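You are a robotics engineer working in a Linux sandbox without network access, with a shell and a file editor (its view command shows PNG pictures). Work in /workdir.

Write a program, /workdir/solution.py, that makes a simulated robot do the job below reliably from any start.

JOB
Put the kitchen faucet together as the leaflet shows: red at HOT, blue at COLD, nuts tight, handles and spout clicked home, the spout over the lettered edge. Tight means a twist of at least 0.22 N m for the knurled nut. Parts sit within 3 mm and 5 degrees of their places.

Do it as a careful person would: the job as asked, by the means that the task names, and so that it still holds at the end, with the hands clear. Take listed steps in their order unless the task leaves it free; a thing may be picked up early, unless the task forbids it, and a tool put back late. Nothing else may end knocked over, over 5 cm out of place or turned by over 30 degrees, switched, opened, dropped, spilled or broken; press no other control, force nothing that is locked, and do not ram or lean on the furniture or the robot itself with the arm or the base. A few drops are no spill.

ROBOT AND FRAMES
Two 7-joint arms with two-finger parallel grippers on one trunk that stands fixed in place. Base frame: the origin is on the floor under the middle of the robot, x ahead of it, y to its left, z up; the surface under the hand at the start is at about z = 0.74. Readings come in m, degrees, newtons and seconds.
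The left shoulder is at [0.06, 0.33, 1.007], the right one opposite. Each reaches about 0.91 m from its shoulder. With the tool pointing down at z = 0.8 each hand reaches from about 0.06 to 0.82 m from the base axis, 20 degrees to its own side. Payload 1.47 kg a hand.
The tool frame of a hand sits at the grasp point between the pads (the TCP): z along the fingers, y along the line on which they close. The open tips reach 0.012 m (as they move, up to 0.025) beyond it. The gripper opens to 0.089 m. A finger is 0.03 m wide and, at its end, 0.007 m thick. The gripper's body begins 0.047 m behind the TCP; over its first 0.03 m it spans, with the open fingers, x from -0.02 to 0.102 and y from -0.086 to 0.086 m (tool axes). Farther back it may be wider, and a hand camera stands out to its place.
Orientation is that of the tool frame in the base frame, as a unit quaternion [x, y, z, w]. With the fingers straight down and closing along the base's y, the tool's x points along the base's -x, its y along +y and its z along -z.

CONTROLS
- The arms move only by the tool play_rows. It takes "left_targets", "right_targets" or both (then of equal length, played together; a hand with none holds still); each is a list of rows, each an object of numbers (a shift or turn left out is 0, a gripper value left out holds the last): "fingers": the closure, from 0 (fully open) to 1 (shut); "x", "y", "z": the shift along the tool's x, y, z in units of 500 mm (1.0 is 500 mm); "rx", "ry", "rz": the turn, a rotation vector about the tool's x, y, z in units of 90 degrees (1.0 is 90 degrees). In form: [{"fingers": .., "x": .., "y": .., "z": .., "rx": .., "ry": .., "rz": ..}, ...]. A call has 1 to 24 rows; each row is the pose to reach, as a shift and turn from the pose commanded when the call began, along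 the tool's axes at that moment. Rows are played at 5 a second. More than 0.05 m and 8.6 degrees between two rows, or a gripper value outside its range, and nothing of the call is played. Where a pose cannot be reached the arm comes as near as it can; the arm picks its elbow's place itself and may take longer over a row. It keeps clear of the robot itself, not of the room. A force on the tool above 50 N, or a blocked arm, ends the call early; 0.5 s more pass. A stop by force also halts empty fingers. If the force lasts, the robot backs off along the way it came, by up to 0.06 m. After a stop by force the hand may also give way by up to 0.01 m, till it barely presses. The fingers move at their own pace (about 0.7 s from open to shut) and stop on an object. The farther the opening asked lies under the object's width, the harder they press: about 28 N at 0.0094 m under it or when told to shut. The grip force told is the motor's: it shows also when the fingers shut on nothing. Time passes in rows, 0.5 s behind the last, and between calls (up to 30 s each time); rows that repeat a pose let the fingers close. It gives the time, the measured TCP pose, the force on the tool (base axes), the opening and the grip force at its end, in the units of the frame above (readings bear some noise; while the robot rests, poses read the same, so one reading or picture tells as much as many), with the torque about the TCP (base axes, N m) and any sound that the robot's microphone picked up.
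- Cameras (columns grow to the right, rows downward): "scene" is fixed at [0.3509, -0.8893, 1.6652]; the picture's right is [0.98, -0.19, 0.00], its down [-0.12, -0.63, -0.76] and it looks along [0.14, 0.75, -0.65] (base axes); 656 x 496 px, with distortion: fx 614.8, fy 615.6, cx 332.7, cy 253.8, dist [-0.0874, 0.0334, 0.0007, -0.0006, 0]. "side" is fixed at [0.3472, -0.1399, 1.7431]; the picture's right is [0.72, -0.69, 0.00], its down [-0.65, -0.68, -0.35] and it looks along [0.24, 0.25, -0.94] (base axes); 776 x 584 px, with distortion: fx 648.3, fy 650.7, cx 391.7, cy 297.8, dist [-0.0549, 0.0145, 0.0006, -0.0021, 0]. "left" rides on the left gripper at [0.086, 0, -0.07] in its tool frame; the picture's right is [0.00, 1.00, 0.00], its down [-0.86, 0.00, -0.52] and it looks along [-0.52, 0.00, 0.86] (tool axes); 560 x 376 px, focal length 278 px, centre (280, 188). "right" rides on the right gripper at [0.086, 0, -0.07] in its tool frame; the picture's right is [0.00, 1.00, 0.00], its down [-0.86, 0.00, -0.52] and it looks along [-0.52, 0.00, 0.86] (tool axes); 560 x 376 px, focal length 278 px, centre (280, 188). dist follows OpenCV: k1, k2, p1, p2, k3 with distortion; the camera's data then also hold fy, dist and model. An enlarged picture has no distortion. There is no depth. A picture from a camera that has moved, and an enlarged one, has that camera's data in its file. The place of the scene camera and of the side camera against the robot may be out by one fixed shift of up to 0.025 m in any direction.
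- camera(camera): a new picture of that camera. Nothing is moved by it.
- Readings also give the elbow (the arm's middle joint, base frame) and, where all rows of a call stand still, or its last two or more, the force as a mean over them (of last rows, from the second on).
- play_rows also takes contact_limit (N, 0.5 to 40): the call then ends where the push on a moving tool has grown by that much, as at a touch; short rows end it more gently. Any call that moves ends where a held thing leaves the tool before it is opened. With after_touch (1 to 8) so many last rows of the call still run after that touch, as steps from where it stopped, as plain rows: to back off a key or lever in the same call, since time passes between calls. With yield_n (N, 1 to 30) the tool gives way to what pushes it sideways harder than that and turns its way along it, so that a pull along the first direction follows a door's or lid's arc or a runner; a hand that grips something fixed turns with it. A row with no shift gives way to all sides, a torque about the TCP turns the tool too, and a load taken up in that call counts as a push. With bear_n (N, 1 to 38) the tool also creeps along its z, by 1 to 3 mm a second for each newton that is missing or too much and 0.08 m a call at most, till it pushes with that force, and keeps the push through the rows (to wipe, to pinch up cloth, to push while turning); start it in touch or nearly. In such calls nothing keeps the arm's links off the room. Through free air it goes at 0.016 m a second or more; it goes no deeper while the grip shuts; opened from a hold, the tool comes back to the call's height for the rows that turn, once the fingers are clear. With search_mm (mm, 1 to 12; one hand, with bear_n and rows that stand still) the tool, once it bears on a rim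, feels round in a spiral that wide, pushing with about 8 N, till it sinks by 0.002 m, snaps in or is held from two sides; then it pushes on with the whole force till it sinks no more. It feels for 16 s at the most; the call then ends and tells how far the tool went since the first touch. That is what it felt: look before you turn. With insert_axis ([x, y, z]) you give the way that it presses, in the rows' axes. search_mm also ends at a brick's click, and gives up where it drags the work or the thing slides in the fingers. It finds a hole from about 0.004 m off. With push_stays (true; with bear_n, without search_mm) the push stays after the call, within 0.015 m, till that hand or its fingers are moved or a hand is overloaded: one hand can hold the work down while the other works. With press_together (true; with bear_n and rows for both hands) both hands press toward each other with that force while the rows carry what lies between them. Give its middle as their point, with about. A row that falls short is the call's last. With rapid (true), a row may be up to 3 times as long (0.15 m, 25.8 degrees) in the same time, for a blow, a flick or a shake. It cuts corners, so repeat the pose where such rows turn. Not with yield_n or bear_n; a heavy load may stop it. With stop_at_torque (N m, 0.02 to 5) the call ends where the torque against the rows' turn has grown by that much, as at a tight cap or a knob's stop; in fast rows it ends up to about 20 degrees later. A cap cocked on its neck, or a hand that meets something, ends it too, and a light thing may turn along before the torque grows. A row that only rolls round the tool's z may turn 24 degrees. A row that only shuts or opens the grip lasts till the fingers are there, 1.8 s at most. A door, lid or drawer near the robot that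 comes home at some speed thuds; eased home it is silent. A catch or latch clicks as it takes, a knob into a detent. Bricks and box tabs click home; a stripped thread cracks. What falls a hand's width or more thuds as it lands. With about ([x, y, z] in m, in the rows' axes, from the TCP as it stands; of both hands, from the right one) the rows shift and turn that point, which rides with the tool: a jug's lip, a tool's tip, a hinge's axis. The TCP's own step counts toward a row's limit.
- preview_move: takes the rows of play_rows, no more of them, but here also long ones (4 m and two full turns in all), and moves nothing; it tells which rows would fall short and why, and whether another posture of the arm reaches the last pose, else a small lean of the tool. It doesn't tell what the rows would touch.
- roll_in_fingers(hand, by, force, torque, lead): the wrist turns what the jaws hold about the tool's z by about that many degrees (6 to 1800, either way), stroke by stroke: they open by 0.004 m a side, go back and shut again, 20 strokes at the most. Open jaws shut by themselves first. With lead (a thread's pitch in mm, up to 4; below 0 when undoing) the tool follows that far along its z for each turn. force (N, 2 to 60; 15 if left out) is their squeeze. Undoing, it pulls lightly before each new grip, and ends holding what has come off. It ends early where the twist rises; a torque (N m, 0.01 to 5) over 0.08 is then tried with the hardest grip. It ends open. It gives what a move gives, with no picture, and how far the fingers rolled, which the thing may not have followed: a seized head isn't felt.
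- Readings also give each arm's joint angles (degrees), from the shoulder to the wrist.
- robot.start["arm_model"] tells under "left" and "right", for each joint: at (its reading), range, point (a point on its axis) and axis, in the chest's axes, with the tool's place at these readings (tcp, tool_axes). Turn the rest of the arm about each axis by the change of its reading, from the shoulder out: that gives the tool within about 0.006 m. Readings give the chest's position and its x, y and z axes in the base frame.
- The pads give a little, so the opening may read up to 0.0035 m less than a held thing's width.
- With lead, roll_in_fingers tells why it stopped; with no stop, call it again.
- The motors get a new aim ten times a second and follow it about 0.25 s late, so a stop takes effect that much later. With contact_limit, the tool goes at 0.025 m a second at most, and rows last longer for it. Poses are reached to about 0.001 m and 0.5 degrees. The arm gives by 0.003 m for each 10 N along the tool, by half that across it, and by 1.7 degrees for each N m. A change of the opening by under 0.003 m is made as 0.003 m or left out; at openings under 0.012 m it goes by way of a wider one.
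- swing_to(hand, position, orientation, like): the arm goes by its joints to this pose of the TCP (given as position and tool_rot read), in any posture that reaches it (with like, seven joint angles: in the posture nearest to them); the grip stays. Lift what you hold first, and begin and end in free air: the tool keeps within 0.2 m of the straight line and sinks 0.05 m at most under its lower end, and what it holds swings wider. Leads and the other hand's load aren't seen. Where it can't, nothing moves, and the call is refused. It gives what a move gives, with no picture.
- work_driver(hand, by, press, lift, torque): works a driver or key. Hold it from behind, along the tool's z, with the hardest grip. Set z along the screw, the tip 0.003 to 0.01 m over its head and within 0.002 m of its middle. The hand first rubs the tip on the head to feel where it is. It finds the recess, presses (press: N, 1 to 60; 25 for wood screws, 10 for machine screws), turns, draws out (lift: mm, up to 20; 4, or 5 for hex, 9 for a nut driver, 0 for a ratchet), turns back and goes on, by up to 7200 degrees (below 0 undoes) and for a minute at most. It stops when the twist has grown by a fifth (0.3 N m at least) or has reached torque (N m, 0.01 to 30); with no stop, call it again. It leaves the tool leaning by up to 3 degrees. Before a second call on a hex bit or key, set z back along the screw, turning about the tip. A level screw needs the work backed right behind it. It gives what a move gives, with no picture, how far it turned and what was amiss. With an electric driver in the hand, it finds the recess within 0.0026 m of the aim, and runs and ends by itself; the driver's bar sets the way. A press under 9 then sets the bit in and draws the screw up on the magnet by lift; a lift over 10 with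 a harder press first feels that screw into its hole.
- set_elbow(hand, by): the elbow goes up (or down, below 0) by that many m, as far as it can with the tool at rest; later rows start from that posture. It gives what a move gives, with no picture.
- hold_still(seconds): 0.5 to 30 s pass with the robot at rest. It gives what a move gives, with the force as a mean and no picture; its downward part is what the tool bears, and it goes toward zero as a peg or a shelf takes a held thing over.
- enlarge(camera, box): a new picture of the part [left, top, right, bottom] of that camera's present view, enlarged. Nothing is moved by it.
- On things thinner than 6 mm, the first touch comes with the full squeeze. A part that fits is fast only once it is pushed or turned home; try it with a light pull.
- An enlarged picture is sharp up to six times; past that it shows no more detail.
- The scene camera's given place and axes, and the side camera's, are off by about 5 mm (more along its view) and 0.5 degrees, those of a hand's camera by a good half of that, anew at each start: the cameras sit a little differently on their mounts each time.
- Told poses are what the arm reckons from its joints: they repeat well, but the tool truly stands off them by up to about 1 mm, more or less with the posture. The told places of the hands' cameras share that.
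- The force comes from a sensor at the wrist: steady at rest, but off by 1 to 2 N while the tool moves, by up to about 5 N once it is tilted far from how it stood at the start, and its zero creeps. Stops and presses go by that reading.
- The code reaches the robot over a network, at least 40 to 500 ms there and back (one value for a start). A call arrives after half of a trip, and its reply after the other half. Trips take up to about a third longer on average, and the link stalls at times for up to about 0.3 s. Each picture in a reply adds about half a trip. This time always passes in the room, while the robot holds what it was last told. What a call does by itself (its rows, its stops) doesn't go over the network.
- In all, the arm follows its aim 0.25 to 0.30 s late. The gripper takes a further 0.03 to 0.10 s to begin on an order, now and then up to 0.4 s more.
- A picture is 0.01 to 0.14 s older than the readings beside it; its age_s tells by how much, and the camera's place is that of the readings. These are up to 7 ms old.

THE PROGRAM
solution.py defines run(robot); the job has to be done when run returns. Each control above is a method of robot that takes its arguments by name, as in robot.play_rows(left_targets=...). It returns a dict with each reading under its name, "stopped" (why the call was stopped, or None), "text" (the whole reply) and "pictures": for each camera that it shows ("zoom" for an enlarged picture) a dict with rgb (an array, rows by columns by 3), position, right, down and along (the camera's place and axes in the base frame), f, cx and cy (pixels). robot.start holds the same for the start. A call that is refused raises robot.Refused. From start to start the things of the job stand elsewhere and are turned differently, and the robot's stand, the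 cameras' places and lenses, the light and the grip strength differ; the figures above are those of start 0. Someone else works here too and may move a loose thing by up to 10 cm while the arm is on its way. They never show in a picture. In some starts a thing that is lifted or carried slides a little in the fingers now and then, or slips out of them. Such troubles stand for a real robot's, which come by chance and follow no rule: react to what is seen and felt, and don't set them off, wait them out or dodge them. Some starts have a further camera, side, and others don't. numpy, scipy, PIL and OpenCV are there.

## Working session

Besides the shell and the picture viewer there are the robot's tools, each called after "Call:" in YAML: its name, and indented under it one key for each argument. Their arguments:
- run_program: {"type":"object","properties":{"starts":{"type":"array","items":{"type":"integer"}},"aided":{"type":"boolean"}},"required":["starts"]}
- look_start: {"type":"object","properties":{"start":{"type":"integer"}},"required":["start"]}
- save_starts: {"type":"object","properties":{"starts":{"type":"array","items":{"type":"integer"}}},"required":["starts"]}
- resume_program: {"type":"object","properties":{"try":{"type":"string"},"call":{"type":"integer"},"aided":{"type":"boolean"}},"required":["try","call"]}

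Start 0 reads:
clock: 0.0
left_position: [0.3945, 0.2423, 1.0728]
left_tool_rot: [-0.001, 1.0, 0.0, 0.001]
left_force: [0.0, 0.0, 0.0]
left_torque: [0.0, 0.0, 0.0]
left_width: 0.0887
left_grip_force: 0.0
left_joint angles: [82.4, -44.1, -45.6, 122.3, -29.9, 91.6, -134.6]
left_elbow: [0.0741, 0.5108, 1.2429]
right_position: [0.3827, -0.0852, 1.1319]
right_tool_rot: [0.001, 1.0, 0.0, 0.0]
right_force: [0.0, 0.0, 0.0]
right_torque: [0.0, 0.0, 0.0]
right_width: 0.0887
right_grip_force: 0.1
right_joint angles: [42.6, -12.9, -4.5, 103.3, -1.0, 89.6, -141.8]
right_elbow: [0.0519, -0.343, 1.3041]
chest position: [0.0001, 0.0001, 1.007]
chest axes: [[1.0, 0.0, 0.0], [0.0, 1.0, 0.0], [0.0, 0.0, 1.0]]
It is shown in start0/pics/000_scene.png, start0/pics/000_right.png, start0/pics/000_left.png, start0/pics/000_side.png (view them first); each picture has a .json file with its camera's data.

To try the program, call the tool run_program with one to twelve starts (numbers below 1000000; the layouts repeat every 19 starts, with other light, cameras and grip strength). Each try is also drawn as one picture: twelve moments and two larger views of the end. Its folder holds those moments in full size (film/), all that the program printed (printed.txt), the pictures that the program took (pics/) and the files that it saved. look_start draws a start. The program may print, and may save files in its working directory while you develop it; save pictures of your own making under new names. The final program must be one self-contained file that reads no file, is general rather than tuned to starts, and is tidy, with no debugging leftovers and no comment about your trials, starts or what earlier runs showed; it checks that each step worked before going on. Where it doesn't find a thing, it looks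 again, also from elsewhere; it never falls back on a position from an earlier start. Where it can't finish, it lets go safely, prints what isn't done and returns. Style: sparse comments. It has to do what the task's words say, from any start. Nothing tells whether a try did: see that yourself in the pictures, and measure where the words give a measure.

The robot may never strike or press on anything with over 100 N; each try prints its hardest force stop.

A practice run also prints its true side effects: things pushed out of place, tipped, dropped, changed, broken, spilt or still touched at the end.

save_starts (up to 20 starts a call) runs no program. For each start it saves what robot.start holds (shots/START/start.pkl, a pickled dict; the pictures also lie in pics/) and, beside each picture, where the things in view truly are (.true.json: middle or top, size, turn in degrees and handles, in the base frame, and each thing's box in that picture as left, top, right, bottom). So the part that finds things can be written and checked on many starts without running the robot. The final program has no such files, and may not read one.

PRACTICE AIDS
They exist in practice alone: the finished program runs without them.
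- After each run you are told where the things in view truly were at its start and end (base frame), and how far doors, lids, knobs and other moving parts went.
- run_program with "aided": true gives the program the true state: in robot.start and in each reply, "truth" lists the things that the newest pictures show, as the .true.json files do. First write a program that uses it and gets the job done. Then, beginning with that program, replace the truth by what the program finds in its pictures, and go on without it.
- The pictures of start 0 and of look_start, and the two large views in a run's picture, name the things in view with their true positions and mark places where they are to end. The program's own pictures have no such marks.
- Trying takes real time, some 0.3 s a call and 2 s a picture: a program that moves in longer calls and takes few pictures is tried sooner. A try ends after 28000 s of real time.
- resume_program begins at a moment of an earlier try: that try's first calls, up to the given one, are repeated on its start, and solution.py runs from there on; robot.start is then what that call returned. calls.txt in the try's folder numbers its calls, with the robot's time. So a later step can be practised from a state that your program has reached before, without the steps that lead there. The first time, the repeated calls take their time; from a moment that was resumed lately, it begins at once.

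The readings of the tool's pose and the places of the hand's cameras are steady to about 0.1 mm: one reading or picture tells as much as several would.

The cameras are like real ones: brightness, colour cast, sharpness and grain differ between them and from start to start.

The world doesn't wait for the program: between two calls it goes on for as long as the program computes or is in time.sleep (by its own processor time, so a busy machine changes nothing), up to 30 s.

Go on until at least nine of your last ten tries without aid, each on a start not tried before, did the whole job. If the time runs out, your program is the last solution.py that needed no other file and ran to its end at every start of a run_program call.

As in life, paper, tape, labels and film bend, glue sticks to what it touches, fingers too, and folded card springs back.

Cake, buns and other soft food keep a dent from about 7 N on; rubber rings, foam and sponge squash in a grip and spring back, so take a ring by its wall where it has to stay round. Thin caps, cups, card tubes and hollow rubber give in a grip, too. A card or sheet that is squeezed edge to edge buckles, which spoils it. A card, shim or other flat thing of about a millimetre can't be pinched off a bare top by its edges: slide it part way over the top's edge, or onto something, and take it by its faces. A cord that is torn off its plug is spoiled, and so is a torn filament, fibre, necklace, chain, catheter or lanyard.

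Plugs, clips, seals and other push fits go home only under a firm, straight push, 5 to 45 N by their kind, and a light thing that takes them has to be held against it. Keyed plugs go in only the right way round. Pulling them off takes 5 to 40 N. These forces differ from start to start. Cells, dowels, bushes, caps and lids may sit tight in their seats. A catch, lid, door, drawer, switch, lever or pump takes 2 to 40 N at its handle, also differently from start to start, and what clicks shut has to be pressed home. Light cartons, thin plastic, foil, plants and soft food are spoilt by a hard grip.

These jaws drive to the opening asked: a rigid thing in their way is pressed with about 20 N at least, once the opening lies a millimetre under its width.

```bash
cd /workdir; ls -laR . | head -50; cat start0/pics/*.json; nproc; free -g; python3 -V; pip list 2>/dev/null
```

```text
.:
total 16
drwxr-xr-x  4 agent agent 4096 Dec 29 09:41 .
drwxr-xr-x 22 root  root  4096 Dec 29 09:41 ..
drwxr-xr-x  2 agent agent 4096 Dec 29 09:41 pics
drwxr-xr-x  3 agent agent 4096 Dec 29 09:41 start0

./pics:
total 8
drwxr-xr-x 2 agent agent 4096 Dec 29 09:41 .
drwxr-xr-x 4 agent agent 4096 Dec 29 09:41 ..

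./start0:
total 12
drwxr-xr-x 3 agent agent 4096 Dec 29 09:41 .
drwxr-xr-x 4 agent agent 4096 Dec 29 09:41 ..
drwxr-xr-x 2 agent agent 4096 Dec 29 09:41 pics

./start0/pics:
total 1700
drwxr-xr-x 2 agent agent   4096 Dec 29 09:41 .
drwxr-xr-x 3 agent agent   4096 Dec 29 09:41 ..
-rw-r--r-- 1 agent agent    195 Jan  1  1970 000_left.json
-rw-r--r-- 1 agent agent 304882 Jan  1  1970 000_left.png
-rw-r--r-- 1 agent agent    193 Jan  1  1970 000_right.json
-rw-r--r-- 1 agent agent 263915 Jan  1  1970 000_right.png
-rw-r--r-- 1 agent agent    277 Jan  1  1970 000_scene.json
-rw-r--r-- 1 agent agent 490867 Jan  1  1970 000_scene.png
-rw-r--r-- 1 agent agent    278 Jan  1  1970 000_side.json
-rw-r--r-- 1 agent agent 651128 Jan  1  1970 000_side.png
{"position": [0.3081, 0.2417, 1.1421], "right": [-0.0022, 1.0, 0.0017], "down": [0.8558, 0.0009, 0.5174], "along": [0.5174, 0.0025, -0.8557], "f": 278.0, "cx": 280.0, "cy": 188.0, "age_s": 0.089}{"position": [0.2959, -0.0848, 1.2006], "right": [0.0007, 1.0, 0.0008], "down": [0.857, -0.001, 0.5154], "along": [0.5154, 0.0004, -0.857], "f": 278.0, "cx": 280.0, "cy": 188.0, "age_s": 0.083}{"position": [0.3509, -0.8893, 1.6652], "right": [0.982, -0.1891, 0.0], "down": [-0.1221, -0.6342, -0.7634], "along": [0.1444, 0.7497, -0.6459], "f": 614.8, "cx": 332.7, "cy": 253.8, "fy": 615.6, "dist": [-0.0874, 0.0334, 0.0007, -0.0006, 0], "model": "radial", "age_s": 0.111}{"position": [0.3472, -0.1399, 1.7431], "right": [0.7245, -0.6893, 0.0], "down": [-0.6456, -0.6785, -0.3505], "along": [0.2416, 0.2539, -0.9366], "f": 648.3, "cx": 391.7, "cy": 297.8, "fy": 650.7, "dist": [-0.0549, 0.0145, 0.0006, -0.0021, 0], "model": "radial", "age_s": 0.092}2
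               total        used        free      shared  buff/cache   available
Mem:               3           0           3           0           0           3
Swap:              0           0           0
Python 3.13.15
```

View /workdir/start0/pics/000_scene.png

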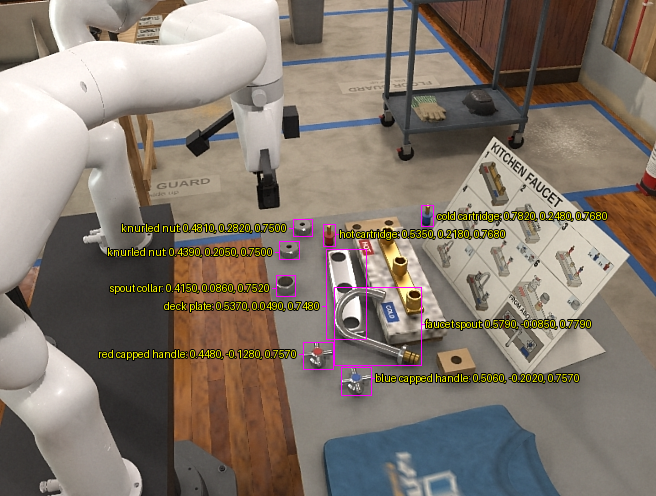

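View /workdir/start0/pics/000_side.png

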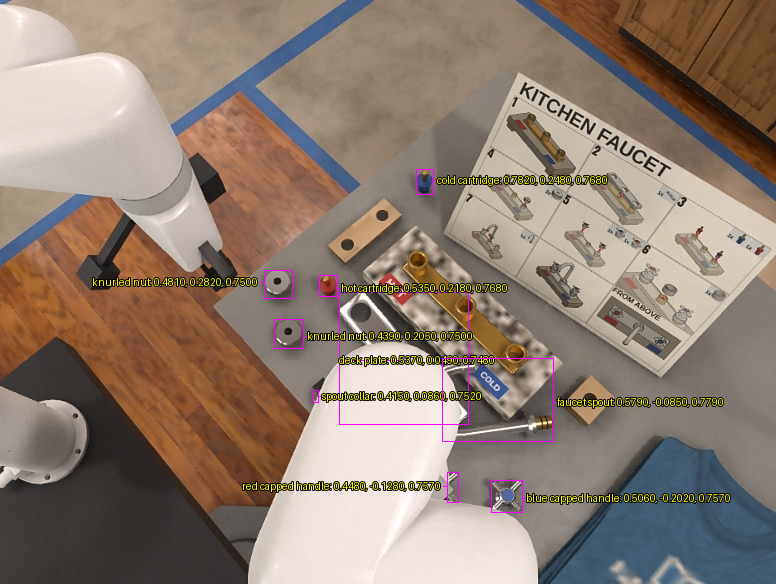

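View /workdir/start0/pics/000_left.png

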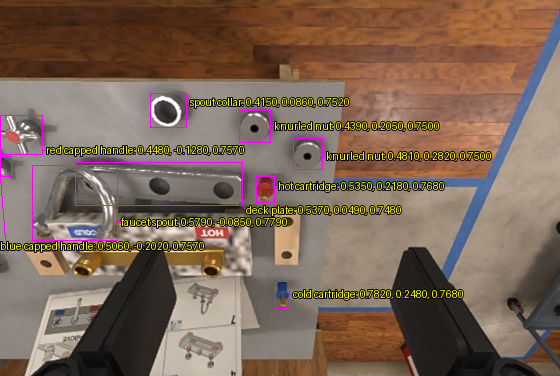

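View /workdir/start0/pics/000_right.png

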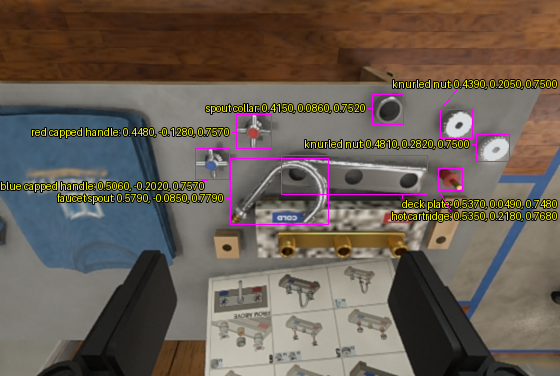

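Call:
save_starts:
  starts: [0,1,2,3,4,5,6,7,8,9,10,11,12,13,14,15,16,17,18]

```text
shots/0: start.pkl, pics/000_scene.true.json, pics/000_right.true.json, pics/000_left.true.json, pics/000_side.true.json
shots/1: start.pkl, pics/000_scene.true.json, pics/000_right.true.json, pics/000_left.true.json, pics/000_side.true.json
shots/2: start.pkl, pics/000_scene.true.json, pics/000_right.true.json, pics/000_left.true.json, pics/000_side.true.json
shots/3: start.pkl, pics/000_scene.true.json, pics/000_right.true.json, pics/000_left.true.json, pics/000_side.true.json
shots/4: start.pkl, pics/000_scene.true.json, pics/000_right.true.json, pics/000_left.true.json, pics/000_side.true.json
shots/5: start.pkl, pics/000_scene.true.json, pics/000_right.true.json, pics/000_left.true.json, pics/000_side.true.json
shots/6: start.pkl, pics/000_scene.true.json, pics/000_right.true.json, pics/000_left.true.json, pics/000_side.true.json
shots/7: start.pkl, pics/000_scene.true.json, pics/000_right.true.json, pics/000_left.true.json, pics/000_side.true.json
shots/8: start.pkl, pics/000_scene.true.json, pics/000_right.true.json, pics/000_left.true.json, pics/000_side.true.json
shots/9: start.pkl, pics/000_scene.true.json, pics/000_right.true.json, pics/000_left.true.json, pics/000_side.true.json
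shots/10: start.pkl, pics/000_scene.true.json, pics/000_right.true.json, pics/000_left.true.json, pics/000_side.true.json
shots/11: start.pkl, pics/000_scene.true.json, pics/000_right.true.json, pics/000_left.true.json, pics/000_side.true.json
shots/12: start.pkl, pics/000_scene.true.json, pics/000_right.true.json, pics/000_left.true.json, pics/000_side.true.json
shots/13: start.pkl, pics/000_scene.true.json, pics/000_right.true.json, pics/000_left.true.json, pics/000_side.true.json
shots/14: start.pkl, pics/000_scene.true.json, pics/000_right.true.json, pics/000_left.true.json, pics/000_side.true.json
shots/15: start.pkl, pics/000_scene.true.json, pics/000_right.true.json, pics/000_left.true.json, pics/000_side.true.json
shots/16: start.pkl, pics/000_scene.true.json, pics/000_right.true.json, pics/000_left.true.json, pics/000_side.true.json
shots/17: start.pkl, pics/000_scene.true.json, pics/000_right.true.json, pics/000_left.true.json, pics/000_side.true.json
shots/18: start.pkl, pics/000_scene.true.json, pics/000_right.true.json, pics/000_left.true.json, pics/000_side.true.json
```

```bash
cd /workdir; ls shots/0/pics; python3 -c "
import json,pickle
print(open('shots/0/pics/000_scene.true.json').read())
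s=pickle.load(open('shots/0/start.pkl','rb'))
for k,v in s.items():
    if k=='pictures':
        for c,p in v.items(): print(c,{a:(b if a!='rgb' else b.shape) for a,b in p.items()})
    else: print(k,repr(v))
"
```

```text
000_left.json
000_left.png
000_left.true.json
000_right.json
000_right.png
000_right.true.json
000_scene.json
000_scene.png
000_scene.true.json
000_side.json
000_side.png
000_side.true.json
{"time_s": 0.0, "things": [{"name": "deck plate", "centre": [0.537, 0.049, 0.748], "size": [0.26, 0.054, 0.016], "yaw": -94.0, "tilt": 0, "foot_top_z": [0.74, 0.756], "box": [326, 249, 366, 339]}, {"name": "hot cartridge", "centre": [0.535, 0.218, 0.768], "size": [0.028, 0.028, 0.056], "yaw": -162.0, "tilt": 0, "foot_top_z": [0.74, 0.796], "box": [323, 224, 335, 246]}, {"name": "cold cartridge", "centre": [0.782, 0.248, 0.768], "size": [0.028, 0.028, 0.056], "yaw": -164.0, "tilt": 0, "foot_top_z": [0.74, 0.796], "box": [421, 205, 433, 226]}, {"name": "spout collar", "centre": [0.415, 0.086, 0.752], "size": [0.041, 0.041, 0.024], "yaw": 124.0, "tilt": 0, "foot_top_z": [0.74, 0.763], "box": [276, 275, 295, 296]}, {"name": "knurled nut", "centre": [0.481, 0.282, 0.75], "size": [0.042, 0.042, 0.02], "yaw": -178.0, "tilt": 0, "foot_top_z": [0.74, 0.76], "box": [293, 219, 312, 236]}, {"name": "red capped handle", "centre": [0.448, -0.128, 0.757], "size": [0.056, 0.056, 0.034], "yaw": -95.0, "tilt": 0, "foot_top_z": [0.74, 0.774], "box": [303, 342, 333, 369]}, {"name": "knurled nut", "centre": [0.439, 0.205, 0.75], "size": [0.042, 0.042, 0.02], "yaw": -66.0, "tilt": 0, "foot_top_z": [0.74, 0.76], "box": [279, 241, 299, 259]}, {"name": "blue capped handle", "centre": [0.506, -0.202, 0.757], "size": [0.056, 0.056, 0.034], "yaw": 180.0, "tilt": 0, "foot_top_z": [0.74, 0.774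], "box": [341, 367, 371, 395]}, {"name": "faucet spout", "centre": [0.579, -0.085, 0.779], "size": [0.039, 0.13, 0.195], "yaw": 58.0, "tilt": 88, "foot_top_z": [0.733, 0.825], "box": [334, 287, 421, 365]}]}
stopped None
text 'clock: 0.0\nleft_position: [0.3945, 0.2423, 1.0728]\nleft_tool_rot: [-0.001, 1.0, 0.0, 0.001]\nleft_force: [0.0, 0.0, 0.0]\nleft_torque: [0.0, 0.0, 0.0]\nleft_width: 0.0887\nleft_grip_force: 0.0\nleft_joint angles: [82.4, -44.1, -45.6, 122.3, -29.9, 91.6, -134.6]\nleft_elbow: [0.0741, 0.5108, 1.2429]\nright_position: [0.3827, -0.0852, 1.1319]\nright_tool_rot: [0.001, 1.0, 0.0, 0.0]\nright_force: [0.0, 0.0, 0.0]\nright_torque: [0.0, 0.0, 0.0]\nright_width: 0.0887\nright_grip_force: 0.1\nright_joint angles: [42.6, -12.9, -4.5, 103.3, -1.0, 89.6, -141.8]\nright_elbow: [0.0519, -0.343, 1.3041]\nchest position: [0.0001, 0.0001, 1.007]\nchest axes: [[1.0, 0.0, 0.0], [0.0, 1.0, 0.0], [0.0, 0.0, 1.0]]'
clock 0.0
left_position [0.3945, 0.2423, 1.0728]
left_tool_rot [-0.001, 1.0, 0.0, 0.001]
left_force [0.0, 0.0, 0.0]
left_torque [0.0, 0.0, 0.0]
left_width 0.0887
left_grip_force 0.0
left_joint angles [82.4, -44.1, -45.6, 122.3, -29.9, 91.6, -134.6]
left_elbow [0.0741, 0.5108, 1.2429]
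right_position [0.3827, -0.0852, 1.1319]
right_tool_rot [0.001, 1.0, 0.0, 0.0]
right_force [0.0, 0.0, 0.0]
right_torque [0.0, 0.0, 0.0]
right_width 0.0887
right_grip_force 0.1
right_joint angles [42.6, -12.9, -4.5, 103.3, -1.0, 89.6, -141.8]
right_elbow [0.0519, -0.343, 1.3041]
chest position [0.0001, 0.0001, 1.007]
chest axes [[1.0, 0.0, 0.0], [0.0, 1.0, 0.0], [0.0, 0.0, 1.0]]
scene {'position': array([ 0.3509, -0.8893,  1.6652]), 'right': array([ 0.982 , -0.1891,  0.    ]), 'down': array([-0.1221, -0.6342, -0.7634]), 'along': array([ 0.1444,  0.7497, -0.6459]), 'f': 614.8, 'cx': 332.7, 'cy': 253.8, 'fy': 615.6, 'dist': array([-0.0874,  0.0334,  0.0007, -0.0006,  0.    ]), 'model': 'radial', 'age_s': 0.111, 'rgb': (496, 656, 3)}
right {'position': array([ 0.2959, -0.0848,  1.2006]), 'right': array([7.e-04, 1.e+00, 8.e-04]), 'down': array([ 0.857 , -0.001 ,  0.5154]), 'along': array([ 5.154e-01,  4.000e-04, -8.570e-01]), 'f': 278.0, 'cx': 280.0, 'cy': 188.0, 'age_s': 0.083, 'rgb': (376, 560, 3)}
left {'position': array([0.3081, 0.2417, 1.1421]), 'right': array([-0.0022,  1.    ,  0.0017]), 'down': array([0.8558, 0.0009, 0.5174]), 'along': array([ 0.5174,  0.0025, -0.8557]), 'f': 278.0, 'cx': 280.0, 'cy': 188.0, 'age_s': 0.089, 'rgb': (376, 560, 3)}
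side {'position': array([ 0.3472, -0.1399,  1.7431]), 'right': array([ 0.7245, -0.6893,  0.    ]), 'down': array([-0.6456, -0.6785, -0.3505]), 'along': array([ 0.2416,  0.2539, -0.9366]), 'f': 648.3, 'cx': 391.7, 'cy': 297.8, 'fy': 650.7, 'dist': array([-0.0549,  0.0145,  0.0006, -0.0021,  0.    ]), 'model': 'radial', 'age_s': 0.092, 'rgb': (584, 776, 3)}
arm_model {'left': {'at': [82.44, -44.14, -45.57, 122.33, -29.94, 91.58, -134.6], 'range': [[-175.0, 175.0], [-116.0, 118.0], [-175.0, 175.0], [-3.0, 181.0], [-175.0, 175.0], [-95.0, 178.0], [-175.0, 175.0]], 'point': [[0.06, 0.33, 0.0], [0.06, 0.33, 0.0], [0.0332, 0.5323, 0.2103], [0.0738, 0.5111, 0.2359], [0.3407, 0.2961, 0.3127], [0.3407, 0.2961, 0.3127], [0.3943, 0.2422, 0.2157]], 'axis': [[0.0, 0.0, -1.0], [0.9913, 0.1315, 0.0], [0.0916, -0.6904, -0.7176], [0.6265, 0.6001, -0.4974], [-0.703, 0.7107, -0.0281], [0.7109, 0.7033, 0.0017], [-0.0016, -0.0008, 1.0]], 'slides': [False, False, False, False, False, False, False], 'tcp': [0.3945, 0.2423, 0.0659], 'tool_axes': [[-1.0, -0.0016, -0.0016], [-0.0016, 1.0, 0.0008], [0.0016, 0.0008, -1.0]]}, 'right': {'at': [42.55, -12.9, -4.53, 103.34, -1.0, 89.56, -141.8], 'range': [[-175.0, 175.0], [-116.0, 118.0], [-175.0, 175.0], [-3.0, 181.0], [-175.0, 175.0], [-95.0, 178.0], [-175.0, 175.0]], 'point': [[0.06, -0.33, 0.0], [0.06, -0.33, 0.0], [0.0118, -0.3742, 0.2856], [0.0522, -0.3428, 0.2973], [0.3229, -0.132, 0.3719], [0.3229, -0.132, 0.3719], [0.3826, -0.085, 0.2749]], 'axis': [[0.0, 0.0, 1.0], [-0.6763, 0.7367, 0.0], [-0.1645, -0.151, 0.9747], [-0.6174, 0.7865, 0.0177], [0.7865, 0.6176, -0.0083], [-0.6176, 0.7865, 0.0003], [-0.0007, -0.0002, -1.0]], 'slides': [False, False, False, False, False, False, False], 'tcp': [0.3825, -0.0851, 0.1251], 'tool_axes': [[-1.0, 0.0011,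 0.0007], [0.0011, 1.0, -0.0002], [-0.0007, -0.0002, -1.0]]}}
```

```bash
cd /workdir; cat > solution.py <<'E'
import numpy as np
from PIL import Image
def run(robot):
    r=robot.enlarge(camera="side", box=[440,60,776,390]); print(r["text"])
    for b in ([480,90,600,190],[570,130,690,240],[660,180,776,300],[455,140,575,240],[545,180,665,290],[600,240,740,370],[440,190,560,290],[510,230,620,330]):
        r=robot.enlarge(camera="side", box=b)
    r=robot.enlarge(camera="scene", box=[260,190,500,400])
    r=robot.enlarge(camera="scene", box=[410,130,640,390])
    r=robot.enlarge(camera="side", box=[330,190,580,440])
    print({k:v for k,v in r["pictures"]["zoom"].items() if k!="rgb"}, r["pictures"]["zoom"]["rgb"].shape)
    print(r.keys())
E
```

```text
(no output)
```

Call:
run_program:
  starts: [0]
  aided: true

```text
start 0: the program ran to its end; ended at 7 s after 12 calls; force stops 0; side effects: none; picture: runs/002_start0/film.png
truly, at the start (base frame, m): deck plate middle [0.537, 0.049, 0.748], turned -94.0 degrees; hot cartridge middle [0.535, 0.218, 0.768], turned -162.0 degrees; cold cartridge middle [0.782, 0.248, 0.768], turned -164.0 degrees; spout collar middle [0.415, 0.086, 0.752], turned 124.0 degrees; knurled nut middle [0.481, 0.282, 0.75], turned -178.0 degrees; red capped handle middle [0.448, -0.128, 0.757], turned -95.0 degrees; knurled nut middle [0.439, 0.205, 0.75], turned -66.0 degrees; blue capped handle middle [0.506, -0.202, 0.757], turned 180.0 degrees; faucet spout middle [0.579, -0.085, 0.779], turned 58.0 degrees
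truly, at the end (base frame, m): deck plate middle [0.537, 0.049, 0.748], turned -94.0 degrees; hot cartridge middle [0.535, 0.218, 0.768], turned -162.0 degrees; cold cartridge middle [0.782, 0.248, 0.768], turned -164.0 degrees; spout collar middle [0.415, 0.086, 0.752], turned 124.0 degrees; knurled nut middle [0.481, 0.282, 0.75], turned -178.0 degrees; red capped handle middle [0.448, -0.128, 0.757], turned -95.0 degrees; knurled nut middle [0.439, 0.205, 0.75], turned -66.0 degrees; blue capped handle middle [0.506, -0.202, 0.757], turned 180.0 degrees; faucet spout middle [0.579, -0.085, 0.779], turned 58.0 degrees
1.73 times; it has an f, cx and cy of its own
{'position': array([ 0.3472, -0.1399,  1.7431]), 'right': array([ 0.7245, -0.6893,  0.    ]), 'down': array([-0.6456, -0.6785, -0.3505]), 'along': array([ 0.2416,  0.2539, -0.9366]), 'f': 1507.1, 'cx': 238.8, 'cy': 251.6, 'age_s': 0.096} (584, 776, 3)
dict_keys(['stopped', 'text', '2.32 times; it has an f, cx and cy of its own', 'truth', 'pictures'])
```

```bash
cd /workdir; ls -R runs/002_start0; cat runs/002_start0/calls.txt
```

```text
runs/002_start0:
calls.txt
film
film.png
pics
printed.txt
solution.py

runs/002_start0/film:
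00_0s.png
01_0s.png
02_0s.png
03_5s.png
04_5s.png
05_5s.png
06_5s.png
07_5s.png
08_5s.png
09_7s.png
10_7s.png
11_7s.png

runs/002_start0/pics:
000_left.json
000_left.png
000_right.json
000_right.png
000_scene.json
000_scene.png
000_side.json
000_side.png
001_zoom.json
001_zoom.png
002_zoom.json
002_zoom.png
003_zoom.json
003_zoom.png
004_zoom.json
004_zoom.png
005_zoom.json
005_zoom.png
006_zoom.json
006_zoom.png
007_zoom.json
007_zoom.png
008_zoom.json
008_zoom.png
009_zoom.json
009_zoom.png
010_zoom.json
010_zoom.png
012_zoom.json
012_zoom.png
013_zoom.json
013_zoom.png
1 0.2 s enlarge
2 0.8 s enlarge
3 1.3 s enlarge
4 1.9 s enlarge
5 2.5 s enlarge
6 3.0 s enlarge
7 3.6 s enlarge
8 4.2 s enlarge
9 4.7 s enlarge
10 5.3 s enlarge
11 5.8 s enlarge
12 6.4 s enlarge
```

View /workdir/runs/002_start0/film.png

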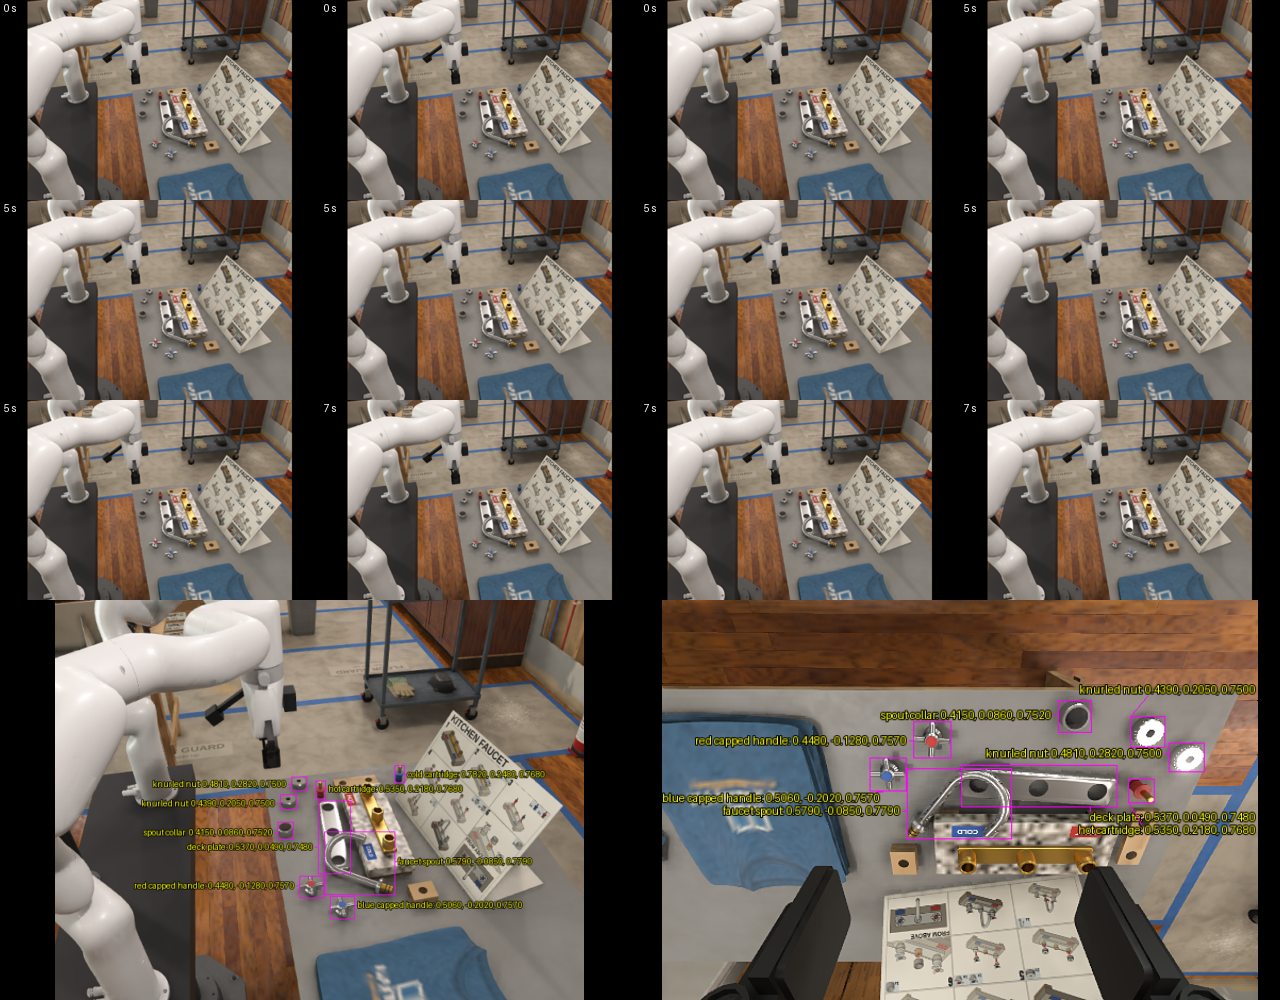

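View /workdir/runs/002_start0/pics/001_zoom.png

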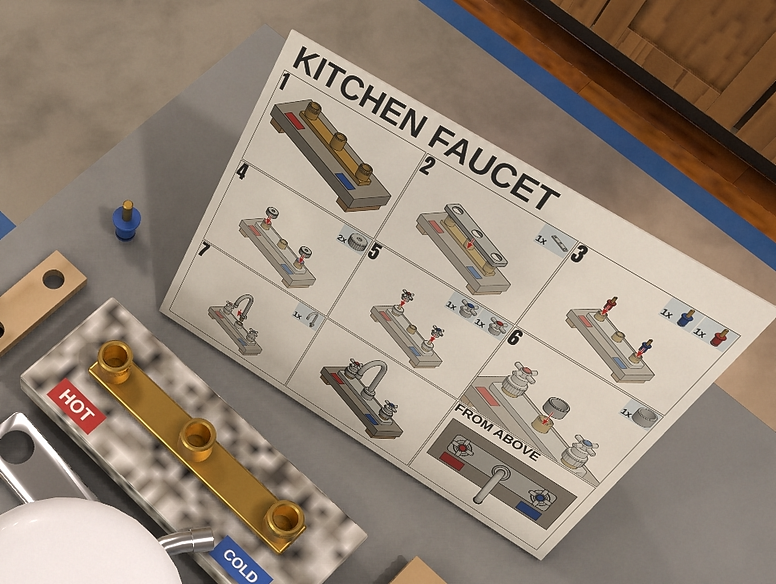

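```bash
cd /workdir; mkdir -p v; cat > mont.py <<'E'
import sys
from PIL import Image
def mont(files,out,cols=2,w=None):
    ims=[Image.open(f).convert('RGB') if isinstance(f,str) else Image.fromarray(f) for f in files]
    if w: ims=[i.resize((w,int(i.height*w/i.width)),Image.LANCZOS) for i in ims]
    W=max(i.width for i in ims);H=max(i.height for i in ims)
    rows=(len(ims)+cols-1)//cols
    M=Image.new('RGB',(W*cols,H*rows))
    for k,i in enumerate(ims): M.paste(i,((k%cols)*W,(k//cols)*H))
    M.save(out)
if __name__=='__main__':
    mont(sys.argv[4:],sys.argv[1],int(sys.argv[2]),int(sys.argv[3]) or None)
E
cd runs/002_start0/pics; python3 ../../../mont.py ../../../v/a.png 2 0 002_zoom.png 003_zoom.png 004_zoom.png 005_zoom.png;python3 ../../../mont.py ../../../v/b.png 2 0 006_zoom.png 007_zoom.png 008_zoom.png 009_zoom.png; python3 ../../../mont.py ../../../v/c.png 2 0 010_zoom.png 013_zoom.png
```

```text
(no output)
```

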